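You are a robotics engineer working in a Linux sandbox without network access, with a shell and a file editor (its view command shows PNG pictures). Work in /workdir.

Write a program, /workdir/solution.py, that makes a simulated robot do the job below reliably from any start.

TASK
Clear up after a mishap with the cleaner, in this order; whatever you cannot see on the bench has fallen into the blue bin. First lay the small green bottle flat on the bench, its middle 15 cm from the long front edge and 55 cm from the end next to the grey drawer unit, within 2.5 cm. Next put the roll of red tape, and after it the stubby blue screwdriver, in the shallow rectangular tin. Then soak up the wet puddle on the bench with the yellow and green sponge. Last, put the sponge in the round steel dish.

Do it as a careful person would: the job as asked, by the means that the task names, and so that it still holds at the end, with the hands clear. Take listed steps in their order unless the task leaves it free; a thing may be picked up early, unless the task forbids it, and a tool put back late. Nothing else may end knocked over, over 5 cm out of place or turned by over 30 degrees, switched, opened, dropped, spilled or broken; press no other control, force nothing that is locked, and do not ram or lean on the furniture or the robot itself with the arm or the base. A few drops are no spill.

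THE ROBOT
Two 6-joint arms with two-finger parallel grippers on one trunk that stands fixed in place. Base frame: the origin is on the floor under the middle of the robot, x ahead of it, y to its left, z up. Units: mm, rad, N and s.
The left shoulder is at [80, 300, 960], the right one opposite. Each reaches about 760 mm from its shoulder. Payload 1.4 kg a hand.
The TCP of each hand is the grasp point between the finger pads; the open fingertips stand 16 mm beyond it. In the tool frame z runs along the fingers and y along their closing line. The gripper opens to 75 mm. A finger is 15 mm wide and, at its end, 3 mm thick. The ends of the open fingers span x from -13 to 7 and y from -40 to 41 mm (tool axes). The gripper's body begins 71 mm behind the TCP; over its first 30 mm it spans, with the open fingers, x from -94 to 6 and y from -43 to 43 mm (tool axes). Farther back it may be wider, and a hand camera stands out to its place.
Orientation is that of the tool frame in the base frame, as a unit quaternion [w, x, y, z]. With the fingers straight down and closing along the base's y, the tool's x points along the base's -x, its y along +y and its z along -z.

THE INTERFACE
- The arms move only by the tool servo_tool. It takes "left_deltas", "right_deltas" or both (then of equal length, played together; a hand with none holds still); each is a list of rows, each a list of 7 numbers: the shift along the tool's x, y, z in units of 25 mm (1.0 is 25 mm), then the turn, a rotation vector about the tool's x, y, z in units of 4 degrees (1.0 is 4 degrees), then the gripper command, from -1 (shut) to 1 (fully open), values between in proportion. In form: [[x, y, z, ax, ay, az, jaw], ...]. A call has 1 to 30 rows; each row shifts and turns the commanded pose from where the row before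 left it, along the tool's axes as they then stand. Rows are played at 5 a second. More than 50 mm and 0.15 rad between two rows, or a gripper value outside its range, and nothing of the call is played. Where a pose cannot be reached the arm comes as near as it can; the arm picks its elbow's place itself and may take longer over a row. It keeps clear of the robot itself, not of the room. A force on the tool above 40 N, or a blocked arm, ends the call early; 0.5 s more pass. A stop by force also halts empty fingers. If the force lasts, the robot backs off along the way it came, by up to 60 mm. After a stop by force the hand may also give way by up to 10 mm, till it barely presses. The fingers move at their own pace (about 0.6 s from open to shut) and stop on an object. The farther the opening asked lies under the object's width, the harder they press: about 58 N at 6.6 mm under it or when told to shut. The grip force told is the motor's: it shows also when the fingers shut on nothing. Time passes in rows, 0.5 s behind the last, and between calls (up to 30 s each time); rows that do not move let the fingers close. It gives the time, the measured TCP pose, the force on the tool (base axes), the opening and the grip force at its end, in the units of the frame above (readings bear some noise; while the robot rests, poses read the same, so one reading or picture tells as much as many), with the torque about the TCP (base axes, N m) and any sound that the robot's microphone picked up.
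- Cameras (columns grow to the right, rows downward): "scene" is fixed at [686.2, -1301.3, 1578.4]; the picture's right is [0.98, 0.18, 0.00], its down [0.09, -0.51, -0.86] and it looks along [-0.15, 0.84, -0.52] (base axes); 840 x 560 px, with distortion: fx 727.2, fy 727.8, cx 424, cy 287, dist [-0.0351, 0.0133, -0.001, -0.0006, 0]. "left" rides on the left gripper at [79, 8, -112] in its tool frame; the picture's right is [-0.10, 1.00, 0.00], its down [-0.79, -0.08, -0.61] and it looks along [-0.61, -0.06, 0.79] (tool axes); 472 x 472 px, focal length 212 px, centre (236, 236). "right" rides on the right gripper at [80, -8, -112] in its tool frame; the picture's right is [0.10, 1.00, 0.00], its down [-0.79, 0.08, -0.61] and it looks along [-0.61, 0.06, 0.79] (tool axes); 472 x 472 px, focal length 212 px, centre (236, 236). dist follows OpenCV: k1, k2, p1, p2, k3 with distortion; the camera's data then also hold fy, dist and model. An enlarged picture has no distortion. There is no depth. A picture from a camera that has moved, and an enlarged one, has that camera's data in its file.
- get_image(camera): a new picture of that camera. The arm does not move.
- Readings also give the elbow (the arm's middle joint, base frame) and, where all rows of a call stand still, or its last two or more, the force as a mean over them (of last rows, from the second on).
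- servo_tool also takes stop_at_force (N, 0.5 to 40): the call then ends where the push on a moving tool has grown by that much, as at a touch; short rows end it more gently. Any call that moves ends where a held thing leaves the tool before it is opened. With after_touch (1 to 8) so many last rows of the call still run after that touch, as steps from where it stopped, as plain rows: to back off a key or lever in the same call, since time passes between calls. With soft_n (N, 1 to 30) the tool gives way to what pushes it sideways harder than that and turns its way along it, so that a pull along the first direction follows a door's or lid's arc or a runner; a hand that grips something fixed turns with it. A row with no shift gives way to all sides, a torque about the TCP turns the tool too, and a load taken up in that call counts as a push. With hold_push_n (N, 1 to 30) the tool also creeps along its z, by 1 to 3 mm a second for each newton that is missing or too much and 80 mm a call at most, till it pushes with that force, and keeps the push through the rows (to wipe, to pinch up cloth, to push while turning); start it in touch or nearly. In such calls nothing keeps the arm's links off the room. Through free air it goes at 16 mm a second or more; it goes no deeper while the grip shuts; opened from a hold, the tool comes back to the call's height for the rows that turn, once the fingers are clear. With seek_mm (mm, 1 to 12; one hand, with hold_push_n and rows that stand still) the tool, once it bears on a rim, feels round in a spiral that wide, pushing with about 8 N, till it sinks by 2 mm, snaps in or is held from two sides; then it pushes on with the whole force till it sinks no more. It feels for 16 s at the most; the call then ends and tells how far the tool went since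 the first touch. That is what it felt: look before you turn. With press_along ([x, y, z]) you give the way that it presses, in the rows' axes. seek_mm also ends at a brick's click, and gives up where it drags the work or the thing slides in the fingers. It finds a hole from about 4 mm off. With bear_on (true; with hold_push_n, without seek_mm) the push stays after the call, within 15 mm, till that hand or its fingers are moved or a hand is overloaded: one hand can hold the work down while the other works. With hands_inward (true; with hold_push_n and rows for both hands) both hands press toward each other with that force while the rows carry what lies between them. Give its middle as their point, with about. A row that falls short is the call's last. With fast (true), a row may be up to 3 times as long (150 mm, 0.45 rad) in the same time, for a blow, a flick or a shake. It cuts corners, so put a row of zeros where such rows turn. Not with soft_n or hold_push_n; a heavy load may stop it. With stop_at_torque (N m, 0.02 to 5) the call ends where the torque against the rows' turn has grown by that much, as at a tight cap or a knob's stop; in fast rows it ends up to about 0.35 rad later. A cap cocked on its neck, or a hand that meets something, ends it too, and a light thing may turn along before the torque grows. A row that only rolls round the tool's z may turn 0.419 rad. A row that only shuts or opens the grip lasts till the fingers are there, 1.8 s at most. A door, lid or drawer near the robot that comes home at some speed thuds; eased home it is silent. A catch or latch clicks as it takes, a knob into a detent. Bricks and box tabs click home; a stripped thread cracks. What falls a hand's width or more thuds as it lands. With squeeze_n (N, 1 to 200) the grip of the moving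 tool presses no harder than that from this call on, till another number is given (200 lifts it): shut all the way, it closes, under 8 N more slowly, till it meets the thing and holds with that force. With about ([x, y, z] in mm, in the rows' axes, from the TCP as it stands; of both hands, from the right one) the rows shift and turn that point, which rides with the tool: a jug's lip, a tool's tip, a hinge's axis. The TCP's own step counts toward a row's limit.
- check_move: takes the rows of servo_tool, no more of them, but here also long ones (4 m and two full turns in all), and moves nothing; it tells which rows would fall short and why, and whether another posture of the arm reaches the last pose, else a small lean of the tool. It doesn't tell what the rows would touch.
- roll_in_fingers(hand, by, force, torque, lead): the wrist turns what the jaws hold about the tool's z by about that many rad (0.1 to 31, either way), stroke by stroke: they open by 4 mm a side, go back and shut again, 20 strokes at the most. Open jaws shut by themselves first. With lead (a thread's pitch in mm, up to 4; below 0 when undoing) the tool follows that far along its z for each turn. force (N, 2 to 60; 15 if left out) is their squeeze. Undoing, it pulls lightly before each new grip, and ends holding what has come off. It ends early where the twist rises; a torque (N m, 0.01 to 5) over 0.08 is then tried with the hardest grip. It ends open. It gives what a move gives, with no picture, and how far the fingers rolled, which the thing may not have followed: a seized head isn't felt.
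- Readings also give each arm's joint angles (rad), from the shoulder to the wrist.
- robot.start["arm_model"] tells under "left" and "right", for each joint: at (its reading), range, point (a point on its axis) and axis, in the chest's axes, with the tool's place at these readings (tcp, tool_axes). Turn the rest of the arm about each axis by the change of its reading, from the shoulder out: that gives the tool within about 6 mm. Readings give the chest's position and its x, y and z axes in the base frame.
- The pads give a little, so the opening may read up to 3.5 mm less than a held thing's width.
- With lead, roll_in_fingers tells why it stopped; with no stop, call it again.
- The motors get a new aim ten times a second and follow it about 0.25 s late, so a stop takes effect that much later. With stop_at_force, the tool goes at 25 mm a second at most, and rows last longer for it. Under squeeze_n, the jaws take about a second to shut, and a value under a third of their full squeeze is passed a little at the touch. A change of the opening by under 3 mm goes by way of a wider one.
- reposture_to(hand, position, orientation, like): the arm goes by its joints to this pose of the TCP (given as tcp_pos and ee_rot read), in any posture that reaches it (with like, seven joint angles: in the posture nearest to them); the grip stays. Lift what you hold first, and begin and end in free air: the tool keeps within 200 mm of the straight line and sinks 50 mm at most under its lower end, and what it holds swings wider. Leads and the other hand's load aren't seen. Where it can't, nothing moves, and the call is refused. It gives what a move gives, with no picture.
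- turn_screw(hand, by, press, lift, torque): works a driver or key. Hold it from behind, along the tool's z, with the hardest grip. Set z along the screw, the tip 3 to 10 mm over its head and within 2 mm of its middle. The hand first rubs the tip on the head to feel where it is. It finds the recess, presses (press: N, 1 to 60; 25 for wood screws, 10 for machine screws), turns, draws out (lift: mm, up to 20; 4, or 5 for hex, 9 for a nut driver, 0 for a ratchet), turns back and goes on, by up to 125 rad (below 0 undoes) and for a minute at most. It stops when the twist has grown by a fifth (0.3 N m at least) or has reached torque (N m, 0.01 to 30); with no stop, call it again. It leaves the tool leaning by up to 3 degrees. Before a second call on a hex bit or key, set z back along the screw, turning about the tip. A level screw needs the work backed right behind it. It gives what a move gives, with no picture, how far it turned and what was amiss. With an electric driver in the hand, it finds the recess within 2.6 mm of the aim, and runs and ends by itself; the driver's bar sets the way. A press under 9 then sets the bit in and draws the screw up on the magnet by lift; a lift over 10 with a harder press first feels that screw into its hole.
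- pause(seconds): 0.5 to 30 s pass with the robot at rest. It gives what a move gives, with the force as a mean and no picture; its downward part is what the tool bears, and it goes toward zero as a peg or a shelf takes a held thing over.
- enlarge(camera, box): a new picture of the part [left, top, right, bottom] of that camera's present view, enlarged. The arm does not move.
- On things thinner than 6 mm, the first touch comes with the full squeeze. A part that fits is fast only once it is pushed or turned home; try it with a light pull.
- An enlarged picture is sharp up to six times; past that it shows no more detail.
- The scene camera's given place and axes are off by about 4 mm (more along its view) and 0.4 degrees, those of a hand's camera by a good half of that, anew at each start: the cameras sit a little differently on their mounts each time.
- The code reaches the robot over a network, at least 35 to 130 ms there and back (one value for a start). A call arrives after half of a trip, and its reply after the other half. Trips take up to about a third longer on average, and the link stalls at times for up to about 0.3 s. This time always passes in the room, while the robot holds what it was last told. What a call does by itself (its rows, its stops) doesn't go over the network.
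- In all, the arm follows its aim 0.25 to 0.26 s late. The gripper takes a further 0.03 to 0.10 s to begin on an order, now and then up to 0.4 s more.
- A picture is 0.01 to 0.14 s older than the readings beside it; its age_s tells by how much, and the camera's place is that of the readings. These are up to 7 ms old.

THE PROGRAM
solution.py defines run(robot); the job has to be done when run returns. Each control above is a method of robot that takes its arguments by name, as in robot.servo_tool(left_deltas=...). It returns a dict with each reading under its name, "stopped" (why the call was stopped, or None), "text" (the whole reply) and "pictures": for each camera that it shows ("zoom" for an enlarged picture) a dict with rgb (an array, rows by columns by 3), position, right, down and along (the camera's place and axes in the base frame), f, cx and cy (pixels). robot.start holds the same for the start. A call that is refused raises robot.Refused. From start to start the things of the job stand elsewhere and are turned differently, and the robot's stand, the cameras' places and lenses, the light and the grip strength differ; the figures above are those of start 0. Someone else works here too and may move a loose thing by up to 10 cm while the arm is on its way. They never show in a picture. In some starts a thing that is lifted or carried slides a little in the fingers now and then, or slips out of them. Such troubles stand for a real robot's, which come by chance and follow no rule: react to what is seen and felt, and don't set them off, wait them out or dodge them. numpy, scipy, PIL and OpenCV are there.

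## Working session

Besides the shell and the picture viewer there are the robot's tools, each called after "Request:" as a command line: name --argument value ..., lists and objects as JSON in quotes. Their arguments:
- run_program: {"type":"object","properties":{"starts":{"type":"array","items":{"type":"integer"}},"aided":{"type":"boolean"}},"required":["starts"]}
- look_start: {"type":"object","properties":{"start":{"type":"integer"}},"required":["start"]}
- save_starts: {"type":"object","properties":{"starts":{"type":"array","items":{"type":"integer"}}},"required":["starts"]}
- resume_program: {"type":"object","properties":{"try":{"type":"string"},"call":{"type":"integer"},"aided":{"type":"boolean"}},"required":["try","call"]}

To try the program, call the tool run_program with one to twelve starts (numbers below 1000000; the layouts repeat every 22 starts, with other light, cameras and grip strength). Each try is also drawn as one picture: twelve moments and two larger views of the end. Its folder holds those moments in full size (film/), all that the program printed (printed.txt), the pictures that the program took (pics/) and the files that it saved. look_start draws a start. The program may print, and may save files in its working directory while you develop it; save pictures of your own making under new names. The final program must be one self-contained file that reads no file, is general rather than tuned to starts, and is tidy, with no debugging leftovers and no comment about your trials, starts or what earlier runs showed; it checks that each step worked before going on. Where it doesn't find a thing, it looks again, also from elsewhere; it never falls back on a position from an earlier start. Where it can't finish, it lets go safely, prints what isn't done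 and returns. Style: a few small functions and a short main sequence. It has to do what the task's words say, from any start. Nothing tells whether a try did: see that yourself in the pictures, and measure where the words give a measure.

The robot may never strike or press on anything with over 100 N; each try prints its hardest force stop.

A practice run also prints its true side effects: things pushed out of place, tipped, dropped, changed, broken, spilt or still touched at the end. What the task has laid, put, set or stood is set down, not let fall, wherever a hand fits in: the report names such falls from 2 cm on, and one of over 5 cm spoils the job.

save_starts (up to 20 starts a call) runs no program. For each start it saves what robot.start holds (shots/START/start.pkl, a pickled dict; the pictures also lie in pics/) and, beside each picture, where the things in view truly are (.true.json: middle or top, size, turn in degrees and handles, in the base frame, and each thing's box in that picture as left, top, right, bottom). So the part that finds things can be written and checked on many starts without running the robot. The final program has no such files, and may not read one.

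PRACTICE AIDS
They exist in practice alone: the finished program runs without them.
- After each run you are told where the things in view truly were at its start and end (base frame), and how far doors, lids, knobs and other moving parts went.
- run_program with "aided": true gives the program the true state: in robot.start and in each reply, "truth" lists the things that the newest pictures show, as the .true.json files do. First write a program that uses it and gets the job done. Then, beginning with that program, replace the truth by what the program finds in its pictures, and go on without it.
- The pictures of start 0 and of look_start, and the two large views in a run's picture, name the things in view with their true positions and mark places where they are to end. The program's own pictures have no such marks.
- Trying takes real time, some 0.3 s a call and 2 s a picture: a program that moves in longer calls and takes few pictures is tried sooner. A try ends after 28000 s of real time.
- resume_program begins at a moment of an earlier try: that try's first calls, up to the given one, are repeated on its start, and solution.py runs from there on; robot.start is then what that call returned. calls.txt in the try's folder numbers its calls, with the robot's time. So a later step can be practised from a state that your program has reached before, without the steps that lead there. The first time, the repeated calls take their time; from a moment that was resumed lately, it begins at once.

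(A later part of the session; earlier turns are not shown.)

```bash
cd /workdir && ls && cat build.sh && wc -l p1_see.py p2_move.py p3_task.py dev.py && cat p1_see.py
```

```text
__pycache__
build.sh
cache.py
crop.py
dev.py
dev_sponge.py
ed.py
explib.py
intin.py
jl.py
mont.py
off.py
old
p1_see.py
p2_move.py
p3_task.py
pics
pud.py
pud2.py
runs
shots
show.py
slam.py
solution.py
start0
t1.py
t10.py
t11.py
t12.py
t13.py
t14.py
t15.py
t16.py
t2.py
t20.py
t21.py
t22.py
t23.py
t24.py
t25.py
t26.py
t27.py
t3.py
t4.py
t5.py
t6.py
t7.py
t8.py
t9.py
tinlog.py
tools.py
truepose.py
v
wetshow.py
x1.py
x2.py
x3.py
x4.py
#!/bin/bash
# usage: build.sh task_part [dev]
cd /workdir; cat p1_see.py p2_move.py $1 > solution.py; [ "$2" = dev ] && cat dev.py >> solution.py; python3 -m py_compile solution.py && wc -l solution.py
  406 p1_see.py
  255 p2_move.py
  419 p3_task.py
   61 dev.py
 1141 total
"""Clear the bench: lay the bottle down, tin the tape and the screwdriver, wipe the puddle.

The arms' readings are some degrees off, so every hand picture is first tied to the earlier
ones by the speckle of the bench top. Things are then found by matching their outlines in
top-down views, and grips are chosen for reach and clearance. Units: mm and degrees.
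"""
from contextlib import suppress
from dataclasses import dataclass
from functools import lru_cache
from itertools import combinations, product

import cv2
import numpy as np
from scipy.optimize import least_squares
from scipy.spatial import ConvexHull
from scipy.spatial.distance import cdist
from scipy.spatial.transform import Rotation

BENCH_Z = 760.0
GOAL_FROM_FRONT, GOAL_FROM_END = 150.0, 550.0
TAPE_CORNER = np.array([28.5, 11.5, 0])  # the tape's middle when it lies in a corner of the tin
UP = np.array([0, 0, 1.0])

VIEWS = []  # the pictures that are tied to each other, those of the survey first
EDGES = []  # (inward normal, offset) of the bench's front edge and of its end by the drawers


class Setback(Exception):
    """A step went wrong and may be tried again."""


class Unfinished(Exception):
    """The job can't go on."""


# ---------------------------------------------------------------- the things

def ring(radius, z, n=24):
    a = np.linspace(0, 2 * np.pi, n, endpoint=False)
    return np.c_[radius * np.cos(a), radius * np.sin(a), np.full(n, z)]


def oblong(length, width, corner, z):
    arc = ring(corner, z) @ turn(7.5).T
    return arc + np.sign(arc) * [length / 2 - corner, width / 2 - corner, 0]


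def rod(height, *sections):
    """Points of a round body that lies along x, from its (x, radius) sections."""
    return np.vstack([ring(r, x)[:, ::-1] + [0, 0, height] for x, r in sections])


def turn(yaw):
    return Rotation.from_rotvec(np.multiply.outer(yaw, UP), degrees=True).as_matrix()


@dataclass(frozen=True)
class Grip:
    point: tuple    # between the pads, in the thing's frame; they close along its y
    width: float    # opening on the thing
    opening: float  # opening that goes round it
    short: float    # how far the TCP stays behind the point
    squeeze: float


@dataclass(eq=False)
class Form:
    """One way that a thing can lie."""
    parts: list   # (colour, corners of a convex part), painted in this order
    level: float  # height above its support of the plane in which it is matched
    grips: tuple = ()


class Thing:
    def __init__(self, name, symmetry, sure, *forms):
        self.name, self.forms, self.form = name, forms, forms[0]
        self.symmetry = symmetry  # it looks the same after this turn; 0 if round
        self.sure = sure          # match score from which it counts as found
        self.pose = None          # (place of its foot, yaw) when last seen

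    def placed(self, points, pose=None):
        foot, yaw = pose or self.pose
        return points @ turn(yaw).T + foot

    def local(self, points):
        return (points - self.pose[0]) @ turn(self.pose[1])

    @property
    def corners(self):
        return np.vstack([points for _, points in self.form.parts])


def slab(length, width, corner, height):
    return np.r_[oblong(length, width, corner, 0), oblong(length, width, corner, height)]


def screwdriver(rise):
    """The screwdriver with its shaft propped up by this angle."""
    tilt, heel = Rotation.from_euler("y", -rise, degrees=True), np.array([-10, 0, 0])
    parts = [("edge", (31, 4), (71, 4)), ("cobalt", (-24, 8), (-15, 16)), ("cobalt", (20, 13.5), (31, 13.5)),
             ("black", (-14, 17), (2, 17.5), (19, 13.5))]
    return Form([(colour, tilt.apply(rod(16.5, *sections) - heel) + heel) for colour, *sections in parts],
                16.5, (Grip((2, 0, 16.5), 35, 47, 7, 30),))


BIN = Thing("blue bin", 180, 0.35, Form([("blue", slab(240, 200, 12, 85))], 85))
TIN = Thing("tin", 180, 0.26, Form([("steel", np.r_[oblong(125, 92, 12, 32), oblong(123, 90, 12, 3)]),
                                    ("rim", oblong(124, 91, 12, 32))], 32))
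DISH = Thing("dish", 0, 0.22, Form([("sheen", ring(74, 42, 48)), ("rim", ring(74, 42, 48))], 42))
BOTTLE = Thing("bottle", 360, 0.35, Form([("green", rod(22, (-56, 22), (20, 22), (42, 12))),
                                          ("white", rod(22, (44, 13), (60, 13)))], 22,
                                         tuple(Grip((x, 0, 22), 44, 62, 4, 30) for x in (-10, 5))))
TAPE = Thing("tape", 0, 0.35, Form([("red", np.r_[ring(31, 0), ring(31, 19)]), (None, ring(21, 19))], 19,
                                   (Grip((0, 24, 9.5), 14, 32, 10, 30),)))
DRIVER = Thing("screwdriver", 360, 0.4, screwdriver(0), screwdriver(14))
SPONGE = Thing("sponge", 180, 0.52,
               Form([("foam", slab(90, 60, 6, 32))], 32, tuple(Grip((x, 0, 19), 48, 75, 5, 11) for x in (-15, 0, 15))),
               Form([("foam", slab(90, 32, 6, 62))], 40, (Grip((0, 0, 36), 26, 60, 5, 11),)))
VESSELS = BIN, TIN, DISH
THINGS = *VESSELS, SPONGE, BOTTLE, TAPE, DRIVER


def inset(points):
    """How far points lie inside the edges of the bench."""
    return np.min([points @ normal - offset for normal, offset in EDGES], 0)


def inside(vessel, xy, margin=0):
    outline = vessel.placed(vessel.corners)[:, :2].astype(np.float32)
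    return cv2.pointPolygonTest(cv2.convexHull(outline), tuple(map(float, xy[:2])), True) > margin


def support_z(xy):
    """Height of the bench, or of the floor of the vessel that stands at xy."""
    for vessel, floor in ((BIN, 4), (TIN, 4), (DISH, 12)):
        if vessel.pose and inside(vessel, xy):
            return BENCH_Z + floor
    return BENCH_Z


# ---------------------------------------------------------------- pictures

def ramp(value, off, on):
    return np.clip((value - off) / (on - off), 0, 1)


@lru_cache(8)
def colour_maps(view):
    """How well each pixel fits each named colour (0 to 1), judged against the bench's colour."""
    rgb = cv2.GaussianBlur(view.picture["rgb"].astype(np.float32), (0, 0), 0.7)
    r, g, b = np.log((rgb + 3) / view.bench).transpose(2, 0, 1)
    light, rg, bg = (r + g + b) / 3, r - g, b - g
    plain = ramp(np.maximum(abs(rg), abs(bg)), 0.24, 0.15)
    green = ramp(-rg, 0.17, 0.33) * ramp(-bg, 0.04, 0.16)
    yellow = ramp(-bg, 0.3, 0.5) * ramp(rg, 0.42, 0.3)
    metal = ramp(light, -2.0, -1.5) * plain
    sheen = ramp(cv2.GaussianBlur(rg + bg, (0, 0), 1), 0.01, 0.05) * metal
    edge = ramp(np.hypot(cv2.Sobel(light, -1, 1, 0), cv2.Sobel(light, -1, 0, 1)), 0.15, 0.6)
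    return {"green": green, "foam": np.maximum(green, yellow), "edge": edge, "rim": edge,
            "red": ramp(rg, 0.45, 0.8) * ramp(bg, -0.4, -0.25),
            "blue": ramp(b - r, 0.12, 0.3) * ramp(bg, 0.03, 0.12),
            "cobalt": ramp(bg, 0.38, 0.5),
            "white": ramp(light, -0.6, -0.3) * ramp(bg, 0.0, 0.05) * plain,
            "black": ramp(light, -0.85, -1.1) * plain,
            "sheen": sheen, "steel": np.maximum(sheen, ramp(light, -0.3, -0.6) * metal),
            "bench": ramp(light, -0.7, -0.5) * plain, "light": light, "cool": b - r}


def grid(centre, half, step, z):
    """A square of points at height z; columns run along x, rows along y."""
    ticks = np.arange(-round(half / step), round(half / step) + 1) * step
    x, y = np.meshgrid(ticks + centre[0], ticks + centre[1])
    return np.dstack([x, y, np.full_like(x, z)])


class View:
    """A hand picture, and the error (shift, turn about the TCP) of the pose read with it."""

    def __init__(self, picture, tcp, in_the_way, effects, error, earlier):
        self.picture, self.tcp, self.effects, self.error = picture, tcp, effects, error
        self.axes = np.array([picture["right"], picture["down"], picture["along"]])
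        self.centre = np.array([picture["cx"], picture["cy"]]) - 0.5
        self.free = np.ones(picture["rgb"].shape[:2], np.float32)
        for body in in_the_way:
            outline = self.project(body, np.zeros(6)).clip(-3000, 3000).astype(np.int32)
            cv2.fillConvexPoly(self.free, cv2.convexHull(outline), 0)
        self.free = cv2.erode(self.free, np.ones((9, 9)))
        pixels = picture["rgb"][self.free > 0].astype(np.float32)
        low, high = np.percentile(pixels.min(1), [80, 97])
        self.bench = np.median(pixels[(pixels.min(1) >= low) & (pixels.min(1) <= high)], 0)
        usual = np.median([view.bench for view in earlier[:3] or [self]], 0)
        if np.ptp(np.log(self.bench / usual)) > 0.09:  # no bench in sight
            self.bench = 0.8 * usual

    def frame(self, error=None):
        error = self.error if error is None else error
        twist = cv2.Rodrigues(np.radians(error[3:]))[0]
        return self.tcp + error[:3] + twist @ (self.picture["position"] - self.tcp), self.axes @ twist.T

    def project(self, points, error=None):
        eye, axes = self.frame(error)
        q = (points - eye) @ axes.T
        return q[..., :2] / np.maximum(q[..., 2:], 1) * self.picture["f"] + self.centre

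    def on_bench(self, pixels, error=None):
        eye, axes = self.frame(error)
        rays = np.c_[(pixels - self.centre) / self.picture["f"], np.ones(len(pixels))] @ axes
        return eye + rays * (BENCH_Z - eye[2]) / np.minimum(rays[:, 2:], -0.01)

    def top_down(self, points, *colours):
        """Which of the points are in plain sight, and the named colour maps there."""
        pixels = self.project(points).astype(np.float32)
        images = [self.free] + [colour_maps(self)[c] for c in colours]
        return [cv2.remap(image, pixels, None, cv2.INTER_LINEAR) for image in images]

    def find_marks(self, step=1.5):
        """SIFT features of the bench's speckle, taken from a top-down view."""
        eye, _ = self.frame()
        half = min(2.2 * (eye[2] - BENCH_Z), 480)
        points = grid(eye, half, step, BENCH_Z)
        free, bench, light = self.top_down(points, "bench", "light")
        usable = (free * bench > 0.9) & (np.linalg.norm(points[..., :2] - eye[:2], axis=2) < half)
        usable = cv2.erode((usable & (not EDGES or inset(points) > 5)).astype(np.uint8), np.ones((5, 5)))
        speckle = np.clip(128 + 900.0 * usable * (light - local_mean(light, usable, 10 / step)), 0, 255)
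        sift = cv2.SIFT_create(1500, contrastThreshold=0.02)
        keys = list({k.pt: k for k in sift.detect(speckle.astype(np.uint8), usable)}.values())
        for key in keys:
            key.angle = 0
        keys, self.descriptors = sift.compute(speckle.astype(np.uint8), keys)
        self.marks = self.project(np.array([(*k.pt, 0) for k in keys]).reshape(-1, 3) * step + points[0, 0])


def local_mean(image, weight, sigma):
    weight = weight.astype(np.float32)
    return cv2.GaussianBlur(image * weight, (0, 0), sigma) / (cv2.GaussianBlur(weight, (0, 0), sigma) + 1e-4)


def common_marks(view, others, most=120):
    """Links (other view, view, pixels there, pixels here) by bench marks that fit one plane."""
    here, pairs = view.on_bench(view.marks)[:, :2], []
    for k, other in enumerate(others):
        if min(len(view.marks), len(other.marks)) >= 12:
            there = other.on_bench(other.marks)[:, :2]
            near = (cdist(there, here) < 70).astype(np.uint8)
            rivals = cv2.BFMatcher().knnMatch(other.descriptors, view.descriptors, 2, mask=near)
            pairs += [(k, m[0].queryIdx, m[0].trainIdx, *there[m[0].queryIdx]) for m in rivals
                      if len(m) == 2 and m[0].distance < 0.8 * m[1].distance]
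    if len(pairs) < 12:
        return []
    pairs, there = np.array(pairs)[:, :3].astype(int), np.array(pairs)[:, 3:]
    _, fits = cv2.findHomography(there, here[pairs[:, 2]], cv2.RANSAC, 2.0)
    if fits is None or len(set(pairs[fits.ravel() > 0, 2])) < 12:
        return []
    which, theirs, mine = np.random.default_rng(0).permutation(pairs[fits.ravel() > 0])[:most].T
    return [(others[k], view, others[k].marks[theirs[which == k]], view.marks[mine[which == k]])
            for k in set(which)]


def align(views, links, shift_sd, turn_sd):
    """Adjust the errors of these views till the linked marks agree."""
    expected = np.array([view.error for view in views])

    def misfit(change):
        change = change.reshape(-1, 6)
        for view, error in zip(views, expected + change):
            view.error = error
        gaps = [(b.project(a.on_bench(in_a)) - in_b).ravel() for a, b, in_a, in_b in links]
        return np.concatenate([(change / np.repeat([shift_sd, turn_sd], 3)).ravel()]
                              + [gap / (1 + gap ** 2) ** 0.25 for gap in gaps])

    misfit(least_squares(misfit, np.zeros(expected.size), max_nfev=20).x)


# ---------------------------------------------------------------- finding things

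def template(thing, pose, eye, step):
    """Weights for each colour: plus along the inside of the outline seen from eye, minus outside."""
    middle = pose[0] + thing.form.level * UP
    outlines = []
    for colour, points in thing.form.parts:
        rays = thing.placed(points, pose) - eye
        flat = eye + rays * (middle[2] - eye[2]) / np.minimum(rays[:, 2:], -20) - middle
        outlines.append((colour, flat[:, :2].clip(-250, 250) / step))
    half = int(max(abs(outline).max() for _, outline in outlines) + 8 / step)
    masks = {colour: np.zeros((2 * half + 1,) * 2, np.uint8) for colour, _ in outlines if colour}
    for colour, outline in outlines:
        hull = cv2.convexHull(((outline + half) * 16).astype(np.int32))
        if colour == "rim":
            cv2.polylines(masks[colour], [hull], True, 1, max(1, round(2 / step)), shift=4)
        else:
            for name, mask in masks.items():
                cv2.fillConvexPoly(mask, hull, int(name == colour), shift=4)
    weights = []
    for mask in masks.values():
        inner = (mask > 0) & (cv2.distanceTransform(mask, cv2.DIST_L2, 3) <= 9 / step)
        outer = (mask == 0) & (cv2.distanceTransform(1 - mask, cv2.DIST_L2, 3) <= 6.5 / step)
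        weights.append((inner / max(inner.sum(), 1) - outer / outer.sum()).astype(np.float32) / 2)
    return weights


def in_sight(view, thing, points):
    """Which points of a thing are hidden neither by the hand nor by the walls of the bin that it lies in."""
    free, eye, (*size, rim) = view.top_down(points)[0], view.frame()[0], BIN.corners.max(0)
    if thing in VESSELS or not inside(BIN, points.mean((0, 1))):
        return free
    part = np.minimum((BENCH_Z + rim - points[..., 2:]) / (eye[2] - points[..., 2:]), 1)
    return free * (abs(BIN.local(points + part * (eye - points))[..., :2]) < size).all(-1)


def best_match(view, thing, centre, radius, yaws, step):
    """Score (up to 1) and pose of the best match on the bench within radius of centre."""
    foot = np.array([centre[0], centre[1], BENCH_Z if thing in VESSELS else support_z(centre)])
    stencils = [template(thing, (foot, yaw), view.frame()[0], step) for yaw in yaws]
    margin, reach = max(len(s[0]) for s in stencils) // 2, round(radius / step)
    points = grid(foot, (margin + reach) * step, step, foot[2] + thing.form.level)
    _, *maps = view.top_down(points, *dict.fromkeys(colour for colour, _ in thing.form.parts if colour))
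    free = in_sight(view, thing, points)
    votes, on_bench = [free * (2 * m - 1) for m in maps], inset(points[margin:-margin, margin:-margin]) > 0
    results = []
    for yaw, stencil in zip(yaws, stencils):
        cut = slice(margin - len(stencil[0]) // 2, len(free) - margin + len(stencil[0]) // 2)
        fits = [cv2.matchTemplate(vote[cut, cut], weights, cv2.TM_CCORR) for vote, weights in zip(votes, stencil)]
        _, score, _, at = cv2.minMaxLoc(np.prod(np.clip(fits, 0.03, 1), 0) ** (1 / len(fits)) * on_bench)
        results.append((score, (foot + np.append(np.array(at) - reach, 0) * step, yaw)))
    return max(results, key=lambda result: result[0])


def refine(view, thing, foot, yaw):
    """The best match close to a pose."""
    spread = np.arange(-3, 4) if thing.symmetry else np.zeros(1)
    for radius, yaw_step, step in ((30, 5, 2), (6, 1.5, 1)):
        score, (foot, yaw) = best_match(view, thing, foot, radius, yaw + yaw_step * spread, step)
    return score, (foot, yaw)


def spot(thing, views, centre, radius):
    """Search views for a thing and note its pose, if found. Where it last was, less evidence will do."""
    yaws = np.arange(0, thing.symmetry or 1, 10) + (thing.pose[1] - thing.symmetry / 2 if thing.pose else 0)
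    matches = [(thing.sure, thing.pose, thing.form)]
    for thing.form, view in product(thing.forms, views):
        favour = 1 if thing.form is thing.forms[0] else 0.9
        score, pose = refine(view, thing, *best_match(view, thing, centre, radius, yaws, 3)[1])
        matches.append((favour * score, pose, thing.form))
        if thing.pose:
            score, pose = refine(view, thing, *thing.pose)
            stayed = np.linalg.norm(pose[0] - thing.pose[0]) < 20
            matches.append((favour * score + stayed * thing.sure / 2, pose, thing.form))
    score, thing.pose, thing.form = max(matches, key=lambda match: match[0])
    note("spots", thing, matches[1:])
    return score > thing.sure


def confirm(thing, view):
    """Renew a thing's pose from close by, trusting a slanting view less along its line of sight.

    Tells whether it can still be where it was.
    """
    seen = in_sight(view, thing, thing.placed(thing.corners)[None]).mean()
    score, (foot, yaw) = refine(view, thing, *thing.pose)
    note("confirm", thing, score, (foot, yaw), seen)
    sight = foot + thing.form.level * UP - view.frame()[0]
    slant = sight * [1, 1, 0] / np.linalg.norm(sight)
    shift = (np.eye(3) - np.outer(slant, slant)) @ (foot - thing.pose[0])
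    if score < thing.sure * 0.4 or np.linalg.norm(shift) > 20 or abs(yaw - thing.pose[1]) > 14:
        return seen < 0.45
    thing.pose = thing.pose[0] + shift, yaw
    return True


def find_edge(inward):
    """Normal and offset of the long line, about square to inward, where the bright top begins."""
    points, rise, seen = grid([550, 0], 800, 2, BENCH_Z)[:, 250:550], 0, 0
    for view in VIEWS:
        (free_a, outer), (free_b, inner) = (view.top_down(points + side * inward, "light") for side in (-3, 3))
        rise, seen = rise + free_a * free_b * np.clip(inner - outer, -0.3, 0.3), seen + free_a * free_b
    lines = []
    for normal in (turn(angle) @ inward for angle in ([0] if EDGES else np.arange(-5, 5, 0.25))):
        sums = np.bincount((points @ normal / 2 + 1000.5).astype(int).ravel(), (rise / np.maximum(seen, 1)).ravel())
        lines.append((sums.max(), normal, (sums.argmax() - 1000) * 2))
    strength, normal, offset = max(lines, key=lambda line: line[0])
    if strength < 20:
        raise Unfinished("an edge of the bench is not to be seen")
    return normal, offset


def wetness(views, points, surroundings):
    """How much darker and bluer than its surroundings the bare bench looks; a puddle gives about 1."""
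    bare = inset(points) > 6
    for vessel in VESSELS:
        bare &= np.linalg.norm(points - vessel.pose[0], axis=2) > np.hypot(*vessel.corners.T[:2]).max() + 10
    total, seen = 0, 0
    for view in views:
        free, bench, *maps = view.top_down(points, "bench", "cool", "light")
        usable = cv2.erode((bare & (free * bench > 0.9)).astype(np.uint8), np.ones((5, 5)))
        cool, light = (local_mean(m, usable, 1.5) - local_mean(m, usable, surroundings / 2) for m in maps)
        total, seen = total + usable * np.minimum(cool - 0.3 * light, 2 * cool) / 0.07, seen + usable
    return np.where(seen > 0, total / np.maximum(seen, 1), np.nan)


def find_puddle(views):
    """Points, 2 mm apart, of the largest wet patch in reach; None if there is none."""
    points = grid([450, 0], 700, 2, BENCH_Z)[:, 250:480]
    wet = cv2.morphologyEx((wetness(views, points, 50) > 0.45).astype(np.uint8), cv2.MORPH_OPEN, np.ones((5, 5)))
    _, labels = cv2.connectedComponents(wet)
    sizes = np.bincount(labels.ravel(), wet.ravel())
    return points[labels == sizes.argmax()] if sizes.max() > 200 else None
```

```bash
cd /workdir && cat p2_move.py && cat dev.py
```

```text
# ---------------------------------------------------------------- the arms

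DOWN = np.diag([-1.0, 1.0, -1.0])
TRAVEL_Z = BENCH_Z + 140
WIDE_OPEN = 75
FRICTION_LAG = np.array([0.2, 0.7, 0, 0.3, 0.15, 0.3, 0.25])  # degrees, shoulder to wrist
OFFSET_SD = np.array([0.5, 0.5, 0.01, 0.7, 2, 2, 2, 4, 4, 4, 0.7, 0.7, 0.7])  # of each joint, and of the whole pose


def attitude(yaw, tilt=(0, 0)):
    """Tool axes: fingers down and closing along y, turned by yaw, tipped by a rotation vector."""
    return Rotation.from_rotvec([*tilt, 0], degrees=True).as_matrix() @ turn(yaw) @ DOWN


def yaw_and_tilt(axes):
    """The inverse of attitude, as one array."""
    fingers = axes[:, 2]
    tilt = np.array([fingers[1], -fingers[0]]) / max(np.hypot(*fingers[:2]), 1e-9)
    tilt *= np.degrees(np.arccos(np.clip(-fingers[2], -1, 1)))
    level = axes.T @ attitude(0, tilt)
    return np.array([np.degrees(np.arctan2(level[1, 0], level[0, 0])), *tilt])


def box(*spans):
    return np.array(list(product(*spans)), float)


def hand_bodies(opening):
    """Convex outlines of the two fingers, the gripper's body and the camera, in the tool frame."""
    finger = np.array([[7, 0, 16], [-10, 0, 16], [7, 3, 16], [-10, 3, 16], [8, 0, -60], [8, 28, -58],
                       [-88, 0, -60], [-88, 24, -60]]) + [0, opening / 2, 0]
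    body = np.r_[box((-94, 6), (-43, 43), [-62]), box((-94, 6), (-55, 55), (-100, -190))]
    camera = np.r_[box((64, 96), (-24, 24), (-96, -128)), box([6], (-12, 12), (-108, -135))]
    return [finger, finger * [1, -1, 1], body, camera]


class Arm:
    """One arm. Poses are (tcp, axes) in the frame that the aligned pictures agree on."""

    def __init__(self, robot, side):
        self.robot, self.side, self.reading = robot, side, robot.start
        self.shoulder = np.array([60, 300 if side == "left" else -300, 960])
        self.views = []  # those of its views whose error is known
        self.offsets = np.zeros(len(OFFSET_SD))
        self.lead = np.zeros(7)
        self.opening = WIDE_OPEN
        self.hold, self.load = None, []  # what it holds, and that thing's outline in the tool frame
        self.setbacks = 0  # since it last picked or placed something

    def read(self, name):
        return np.array(self.reading[f"{self.side}_{name}"], float)

    def read_pose(self):
        return self.read("tcp_pos"), Rotation.from_quat(np.roll(self.read("ee_rot"), -1)).as_matrix()

    def bearing(self, point):
        return np.degrees(np.arctan2(point[1] - self.shoulder[1], point[0] - self.shoulder[0]))

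    def effects(self):
        """How each of the offsets shifts and turns the tool where it now stands."""
        return np.c_[np.kron(np.eye(2), self.read_pose()[1]) @ self.jacobian(self.read("joint angles")), np.eye(6)]

    def calibrate(self):
        """Fit the offsets to the errors of all its views, and to the last one exactly."""
        weights = np.repeat([0.5, 3], 3)
        matrix = np.vstack([view.effects * weights[:, None] for view in self.views] + [np.diag(1 / OFFSET_SD)])
        errors = np.concatenate([view.error * weights for view in self.views] + [0 * OFFSET_SD])
        self.offsets = np.linalg.lstsq(matrix, errors, rcond=None)[0]
        self.offsets[-6:] += self.views[-1].error - self.views[-1].effects @ self.offsets

    def error(self, tcp):
        """Shift and turn from a pose as read near tcp to the true one; they swing round with the arm."""
        swing = turn(self.bearing(tcp) - self.bearing(self.read("tcp_pos")))
        return (self.effects() @ self.offsets).reshape(2, 3) @ swing.T

    def pose(self):
        tcp, axes = self.read_pose()
        shift, twist = self.error(tcp)
        return tcp + shift, Rotation.from_rotvec(twist, degrees=True).as_matrix() @ axes

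    def as_read(self, tcp, axes):
        shift, twist = self.error(tcp.reshape(-1, 3).mean(0))
        return tcp - shift, Rotation.from_rotvec(-twist, degrees=True).as_matrix() @ axes

    def spare_reach(self, tcp, axes):
        """Margins, in mm or degrees, to the limits of the arm's stretch and of the wrist's roll."""
        tcp, axes = self.as_read(tcp, axes)
        wrist = tcp + axes @ [-44, 0, -166.4] - self.shoulder
        radius = np.hypot(wrist[..., 0], wrist[..., 1])
        outward = wrist * [1, 1, 0] / radius[..., None]
        lean = np.arctan2((axes[..., 2] * outward).sum(-1), -axes[..., 2, 2])
        out, up = radius - 20 - 74 * np.sin(lean), wrist[..., 2] + 74 * np.cos(lean)
        span = np.hypot(out, up)
        forearm = np.arctan2(up, out) - np.arccos(np.clip((span ** 2 - 6192) / (504 * span), -1, 1))
        across = np.cross([0, 0, 1], outward)
        roll = np.arctan2((axes[..., 0] * across).sum(-1), (axes[..., 1] * across).sum(-1))
        return np.min([503 - span, span - 200, -3 * np.degrees(forearm - lean) - 6], 0), 114 - abs(np.degrees(roll))

    def within_reach(self, tcp, axes):
        """These axes, leant outward as little as needed to reach tcp."""
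        leans = np.arange(0, 60, 0.5)[:, None] * turn(self.bearing(tcp) - 90)[:, 0]
        choices = Rotation.from_rotvec(leans, degrees=True).as_matrix() @ axes
        return choices[np.minimum(self.spare_reach(tcp, choices)[0], 0).argmax()]

    def jacobian(self, joints):
        """How the tool shifts and turns, in its own axes, for one degree of each joint."""
        model = {name: np.array(value) for name, value in self.robot.start["arm_model"][self.side].items()}
        tcp, axes, columns = model["tcp"], model["tool_axes"].T, []
        for point, axis, angle in reversed(list(zip(model["point"], model["axis"], joints - model["at"]))):
            columns.insert(0, np.r_[np.radians(np.cross(axis, tcp - point)) @ axes, axis @ axes])
            spin = Rotation.from_rotvec(axis * angle).as_matrix()
            tcp, axes = point + spin @ (tcp - point), spin @ axes
        return np.array(columns).T

    def step(self, here, there):
        """The shift and turn from one pose to another, in the tool's axes as they are read."""
        here, there = self.as_read(*here), self.as_read(*there)
        swing = Rotation.from_matrix(here[1].T @ there[1]).as_rotvec(degrees=True)
        return np.r_[(there[0] - here[0]) @ here[1], swing]

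    def play(self, steps, damping=0.01, **options):
        """Run steps, leading each joint by its friction."""
        joints, rows = self.read("joint angles"), []
        for step in steps:
            jacobian = self.jacobian(joints)
            motion = np.linalg.solve(jacobian.T @ jacobian + damping * np.eye(7), jacobian.T @ step)
            lead = np.clip(self.lead + 5 * motion, -FRICTION_LAG, FRICTION_LAG)
            row = jacobian @ (motion + lead - self.lead) / [25, 25, 25, 4, 4, 4]
            rows.append([*row.tolist(), float(self.opening / WIDE_OPEN * 2 - 1)])
            joints, self.lead = joints + np.radians(motion), lead
        for first in range(0, len(rows), 30):
            self.reading = self.robot.servo_tool(**{f"{self.side}_deltas": rows[first:first + 30]}, **options)
            if self.reading["stopped"]:
                raise Setback(f"the {self.side} arm was stopped: {self.reading['stopped']}")

    def move(self, tcp, axes, stride=25):
        """Go along a straight line, leaning outward where the reach demands it."""
        here, steps = self.pose(), []
        start, end = np.r_[here[0], yaw_and_tilt(here[1])], np.r_[tcp, yaw_and_tilt(axes)]
        count = int(max(np.linalg.norm((end - start)[:3]) / stride, np.linalg.norm((end - start)[3:]) / 4)) + 1
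        for way in np.linspace(start, end, count + 1)[1:]:
            there = way[:3], self.within_reach(way[:3], attitude(way[3], way[4:]))
            step = self.step(here, there)
            pieces = int(np.linalg.norm(step[3:]) / 6) + 1
            steps += [step / pieces] * pieces
            here = there
        self.play(steps)
        note("move", self, tcp, axes)

    def settle(self, tcp, axes, stride=15):
        """Move, then trim what is left over, unless the hand already bears on something."""
        self.move(tcp, axes, stride)
        for _ in range(4):
            left = self.pose()[0] - tcp
            if np.linalg.norm(left / [2, 2, 3]) < 1 or (left[2] > 0 and self.read("ft_force")[2] > 4.5):
                break
            self.play([self.step(self.pose(), (tcp, self.within_reach(tcp, axes))) / 2] * 2, damping=1.0)
            note("trim", self, tcp, axes)

    def lower(self, tcp, axes, allowed):
        self.settle(tcp, axes, 8)
        if self.pose()[0][2] > tcp[2] + allowed:
            raise Setback(f"something is under the {self.side} hand")

    def rise(self):
        tcp, axes = self.pose()
        if tcp[2] < TRAVEL_Z - 80:
            self.move(tcp + 35 * UP, axes, 8)
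        if tcp[2] < TRAVEL_Z - 10:
            self.move(np.array([*tcp[:2], TRAVEL_Z]), axes, 15)

    def travel(self, tcp, axes):
        """Cross the bench above everything on it, to tcp or to the place over it."""
        self.rise()
        self.move(np.array([*tcp[:2], max(tcp[2], TRAVEL_Z)]), axes)

    def press(self, force, rows):
        """Creep straight down till the hand bears on something with this force."""
        self.play([np.zeros(6)] * rows, hold_push_n=force, press_along=(-self.pose()[1][2]).tolist())
        note("press", self, *self.pose())

    def set_jaws(self, opening, **options):
        self.opening = opening
        self.play([np.zeros(6)] * 3, **options)
        note("jaws", self, *self.pose())

    def check_hold(self):
        if abs(self.read("opening") / self.hold.grip.width - 1) > 0.6:
            tcp, thing = self.pose()[0], self.hold.thing
            thing.pose = np.array([*tcp[:2], support_z(tcp)]), thing.pose[1]
            self.let_go()
            raise Setback(f"the {thing.name} is not in the hand")

    def let_go(self):
        self.set_jaws(self.hold.grip.opening)
        self.hold, self.load = None, []
        self.rise()

    def recover(self, setback):
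        """Lift the hand clear, and open it if it has lost its load."""
        print(f"Trying again, because {setback}.")
        self.setbacks += 1
        self.play([np.zeros(6)] * 3)
        if self.hold:
            with suppress(Setback):
                self.check_hold()
        self.rise()

    def give_up(self):
        """Set down what the hand holds, on the spot."""
        if self.hold:
            for _ in range(3):
                self.press(3, 20)
            self.let_go()
        self.rise()

    def view(self, with_load=False):
        picture = self.robot.get_image(camera=self.side)["pictures"][self.side]
        tcp, axes = self.read_pose()
        bodies = hand_bodies(self.read("opening"))[:3] + ([] if with_load else self.load)
        bodies = [body @ axes.T + tcp for body in bodies]
        return View(picture, tcp, bodies, self.effects(), self.error(tcp).ravel(), self.views)

    def look(self):
        """A new view; where it can be tied to the earlier ones, it tells the arm's error anew."""
        view = self.view()
        view.find_marks()
        nearest = sorted(VIEWS[6:], key=lambda other: np.linalg.norm(other.tcp - view.tcp))
        links = common_marks(view, VIEWS[:6] + nearest[:3])
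        if links:
            moved = min(np.linalg.norm(view.picture["position"] - self.views[-1].picture["position"]), 200)
            align([view], links, 1 + 0.01 * moved, 0.2 + 0.002 * moved)
            VIEWS.append(view)
            self.views.append(view)
            self.calibrate()
        note("look", self, view, links)
        return view

    def go_above(self, point, height=180, aside=0):
        """Put the camera where it has a good view of a point of the bench, past what the hand holds."""
        bearing, radius = self.bearing(point), np.clip(np.linalg.norm((point - self.shoulder)[:2]), 330, 620)
        radius = 177 + 0.66 * radius if self.hold else min(radius, 490)
        tcp = self.shoulder * [1, 1, 0] + turn(bearing) @ [radius, aside, BENCH_Z + height]
        self.travel(tcp, attitude(bearing, 8 * turn(bearing - 90)[:2, 0]))

    def lookout(self, bearing, radius=375):
        return self.shoulder + turn(bearing) @ [radius, 0, 0]

    def search_points(self):
        return [self.lookout(bearing, radius) for radius in (590, 420) for bearing in (-32, -10, 12, 34)]

    def rest(self):
        self.go_above(self.lookout(np.sign(self.shoulder[1]) * 20), 220)


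# ======== development wrapper (not part of the final program)
import pickle, traceback, time
np.set_printoptions(precision=1, suppress=True, linewidth=200)
NAMES={'steel bin':BIN,'cleaner tin':TIN,'screw dish':DISH,'cleaner bottle':BOTTLE,'insulating tape':TAPE,'stubby screwdriver':DRIVER,'sponge':SPONGE}
def truth(T):
    out={}
    for t in T:
        th=NAMES.get(t['name'])
        if not th: continue
        c=np.array(t['centre'],float);yaw=t.get('yaw',0)
        if th is SPONGE:
            k=np.array(t['corners'])[:,:2];e=max([k[1]-k[0],k[2]-k[1]],key=np.linalg.norm);yaw=np.degrees(np.arctan2(e[1],e[0]))
        if th is BOTTLE: yaw-=90
        if th is DRIVER: c=c-turn(yaw)[:,0]*24
        out[th]=(c,yaw,t.get('tilt'))
    return out
class Rec:
    def __init__(s,robot):
        s.r=robot; s.log=[('start',{},robot.start)]; s.start=robot.start; s.Refused=robot.Refused; s.truth=truth(robot.start.get('truth',[]))
    def __getattr__(s,n):
        def f(**k):
            o=getattr(s.r,n)(**k); s.log.append((n,k,o))
            s.truth.update(truth(o.get('truth') or []))
            return o
        return f
REC=[];OUT=[];ERRS={};EXTRA=[]
def out(*a): OUT.append('%3d '%(len(REC[0].log)-1 if REC else 0)+' '.join(map(str,a)))
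def note(kind,*a):
    T=REC[0].truth if REC else {}
    if kind=='spots':
        th,ms=a;m=max(ms,key=lambda m:m[0]);kind='spot';a=(th,m[0],m[1]);extra=' forms '+' '.join('%.2f'%x[0] for x in ms) if len(th.forms)>1 else ''
    else: extra=''
    if kind in('spot','confirm'):
        th,sc,(f,yaw),*seen=a;e='';extra+=' seen %.2f'%seen[0] if seen else ''
        if th in T:
            sy=th.symmetry or 1;e='err %s %.0f z%.0f tilt %s'%((f-T[th][0])[:2].round(),(yaw-T[th][1]+sy/2)%sy-sy/2,T[th][0][2],T[th][2])
        out(kind,th.name,'%.2f'%sc,'' if sc>th.sure else 'LOW',f[:2].round(),'%.0f'%yaw,e,extra)
    elif kind in('move','trim','press','jaws'):
        arm,tcp,axes=a;p,A=arm.pose()
        out(kind,arm.side[0],p.round(),yaw_and_tilt(A).round(),'d',(p-tcp).round(),'F',arm.read('ft_force').round(),'o',arm.read('opening'),'sp %.0f'%arm.spare_reach(p,A)[0])
    elif kind=='look':
        arm,v,links=a;ERRS[len(REC[0].log)-1]=v.error.copy();out('look',arm.side[0],v.error,len(v.marks),sum(len(l[2]) for l in links))
    elif kind=='plan':
        e,(c,pick,h,pl)=a;out('PLAN' if pick is not None else 'PLACE',e.thing.name,'%.1f'%c,h.grip.point,h.flip,h.pitch,pick.round() if pick is not None else '',pl.round(),('loc %s %.0f'%(e.vessel.local(pl[:3])[:2].round(),(pl[3]-e.vessel.pose[1])%360)) if e.vessel else '')
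    elif kind=='puddle':
        out('puddle',None if a[0] is None else (len(a[0]),a[0].mean(0),np.ptp(a[0],axis=0)),'goal',bottle_goal(),'true',T[BIN][0]+[10,210,0] if BIN in T else '')
    elif kind=='wet':
        out('wet',a[1].sum());EXTRA.append(a)
    else: out(kind,*a)
_print=print
def print(*a): out('PRINT',*a);_print(*a)
_run=run
def run(robot):
    r=Rec(robot);REC.append(r);t=time.process_time()
    try: _run(r)
    except Exception: print(traceback.format_exc()[-600:])
    finally:
        out('cpu %.0f'%(time.process_time()-t),'MB',__import__('resource').getrusage(0).ru_maxrss//1024)
        pickle.dump(r.log,open('log.pkl','wb'));pickle.dump((ERRS,EXTRA,[v.error for v in VIEWS[:6]]),open('errs.pkl','wb'));open('dev.txt','w').write('\n'.join(OUT)+'\n')
```

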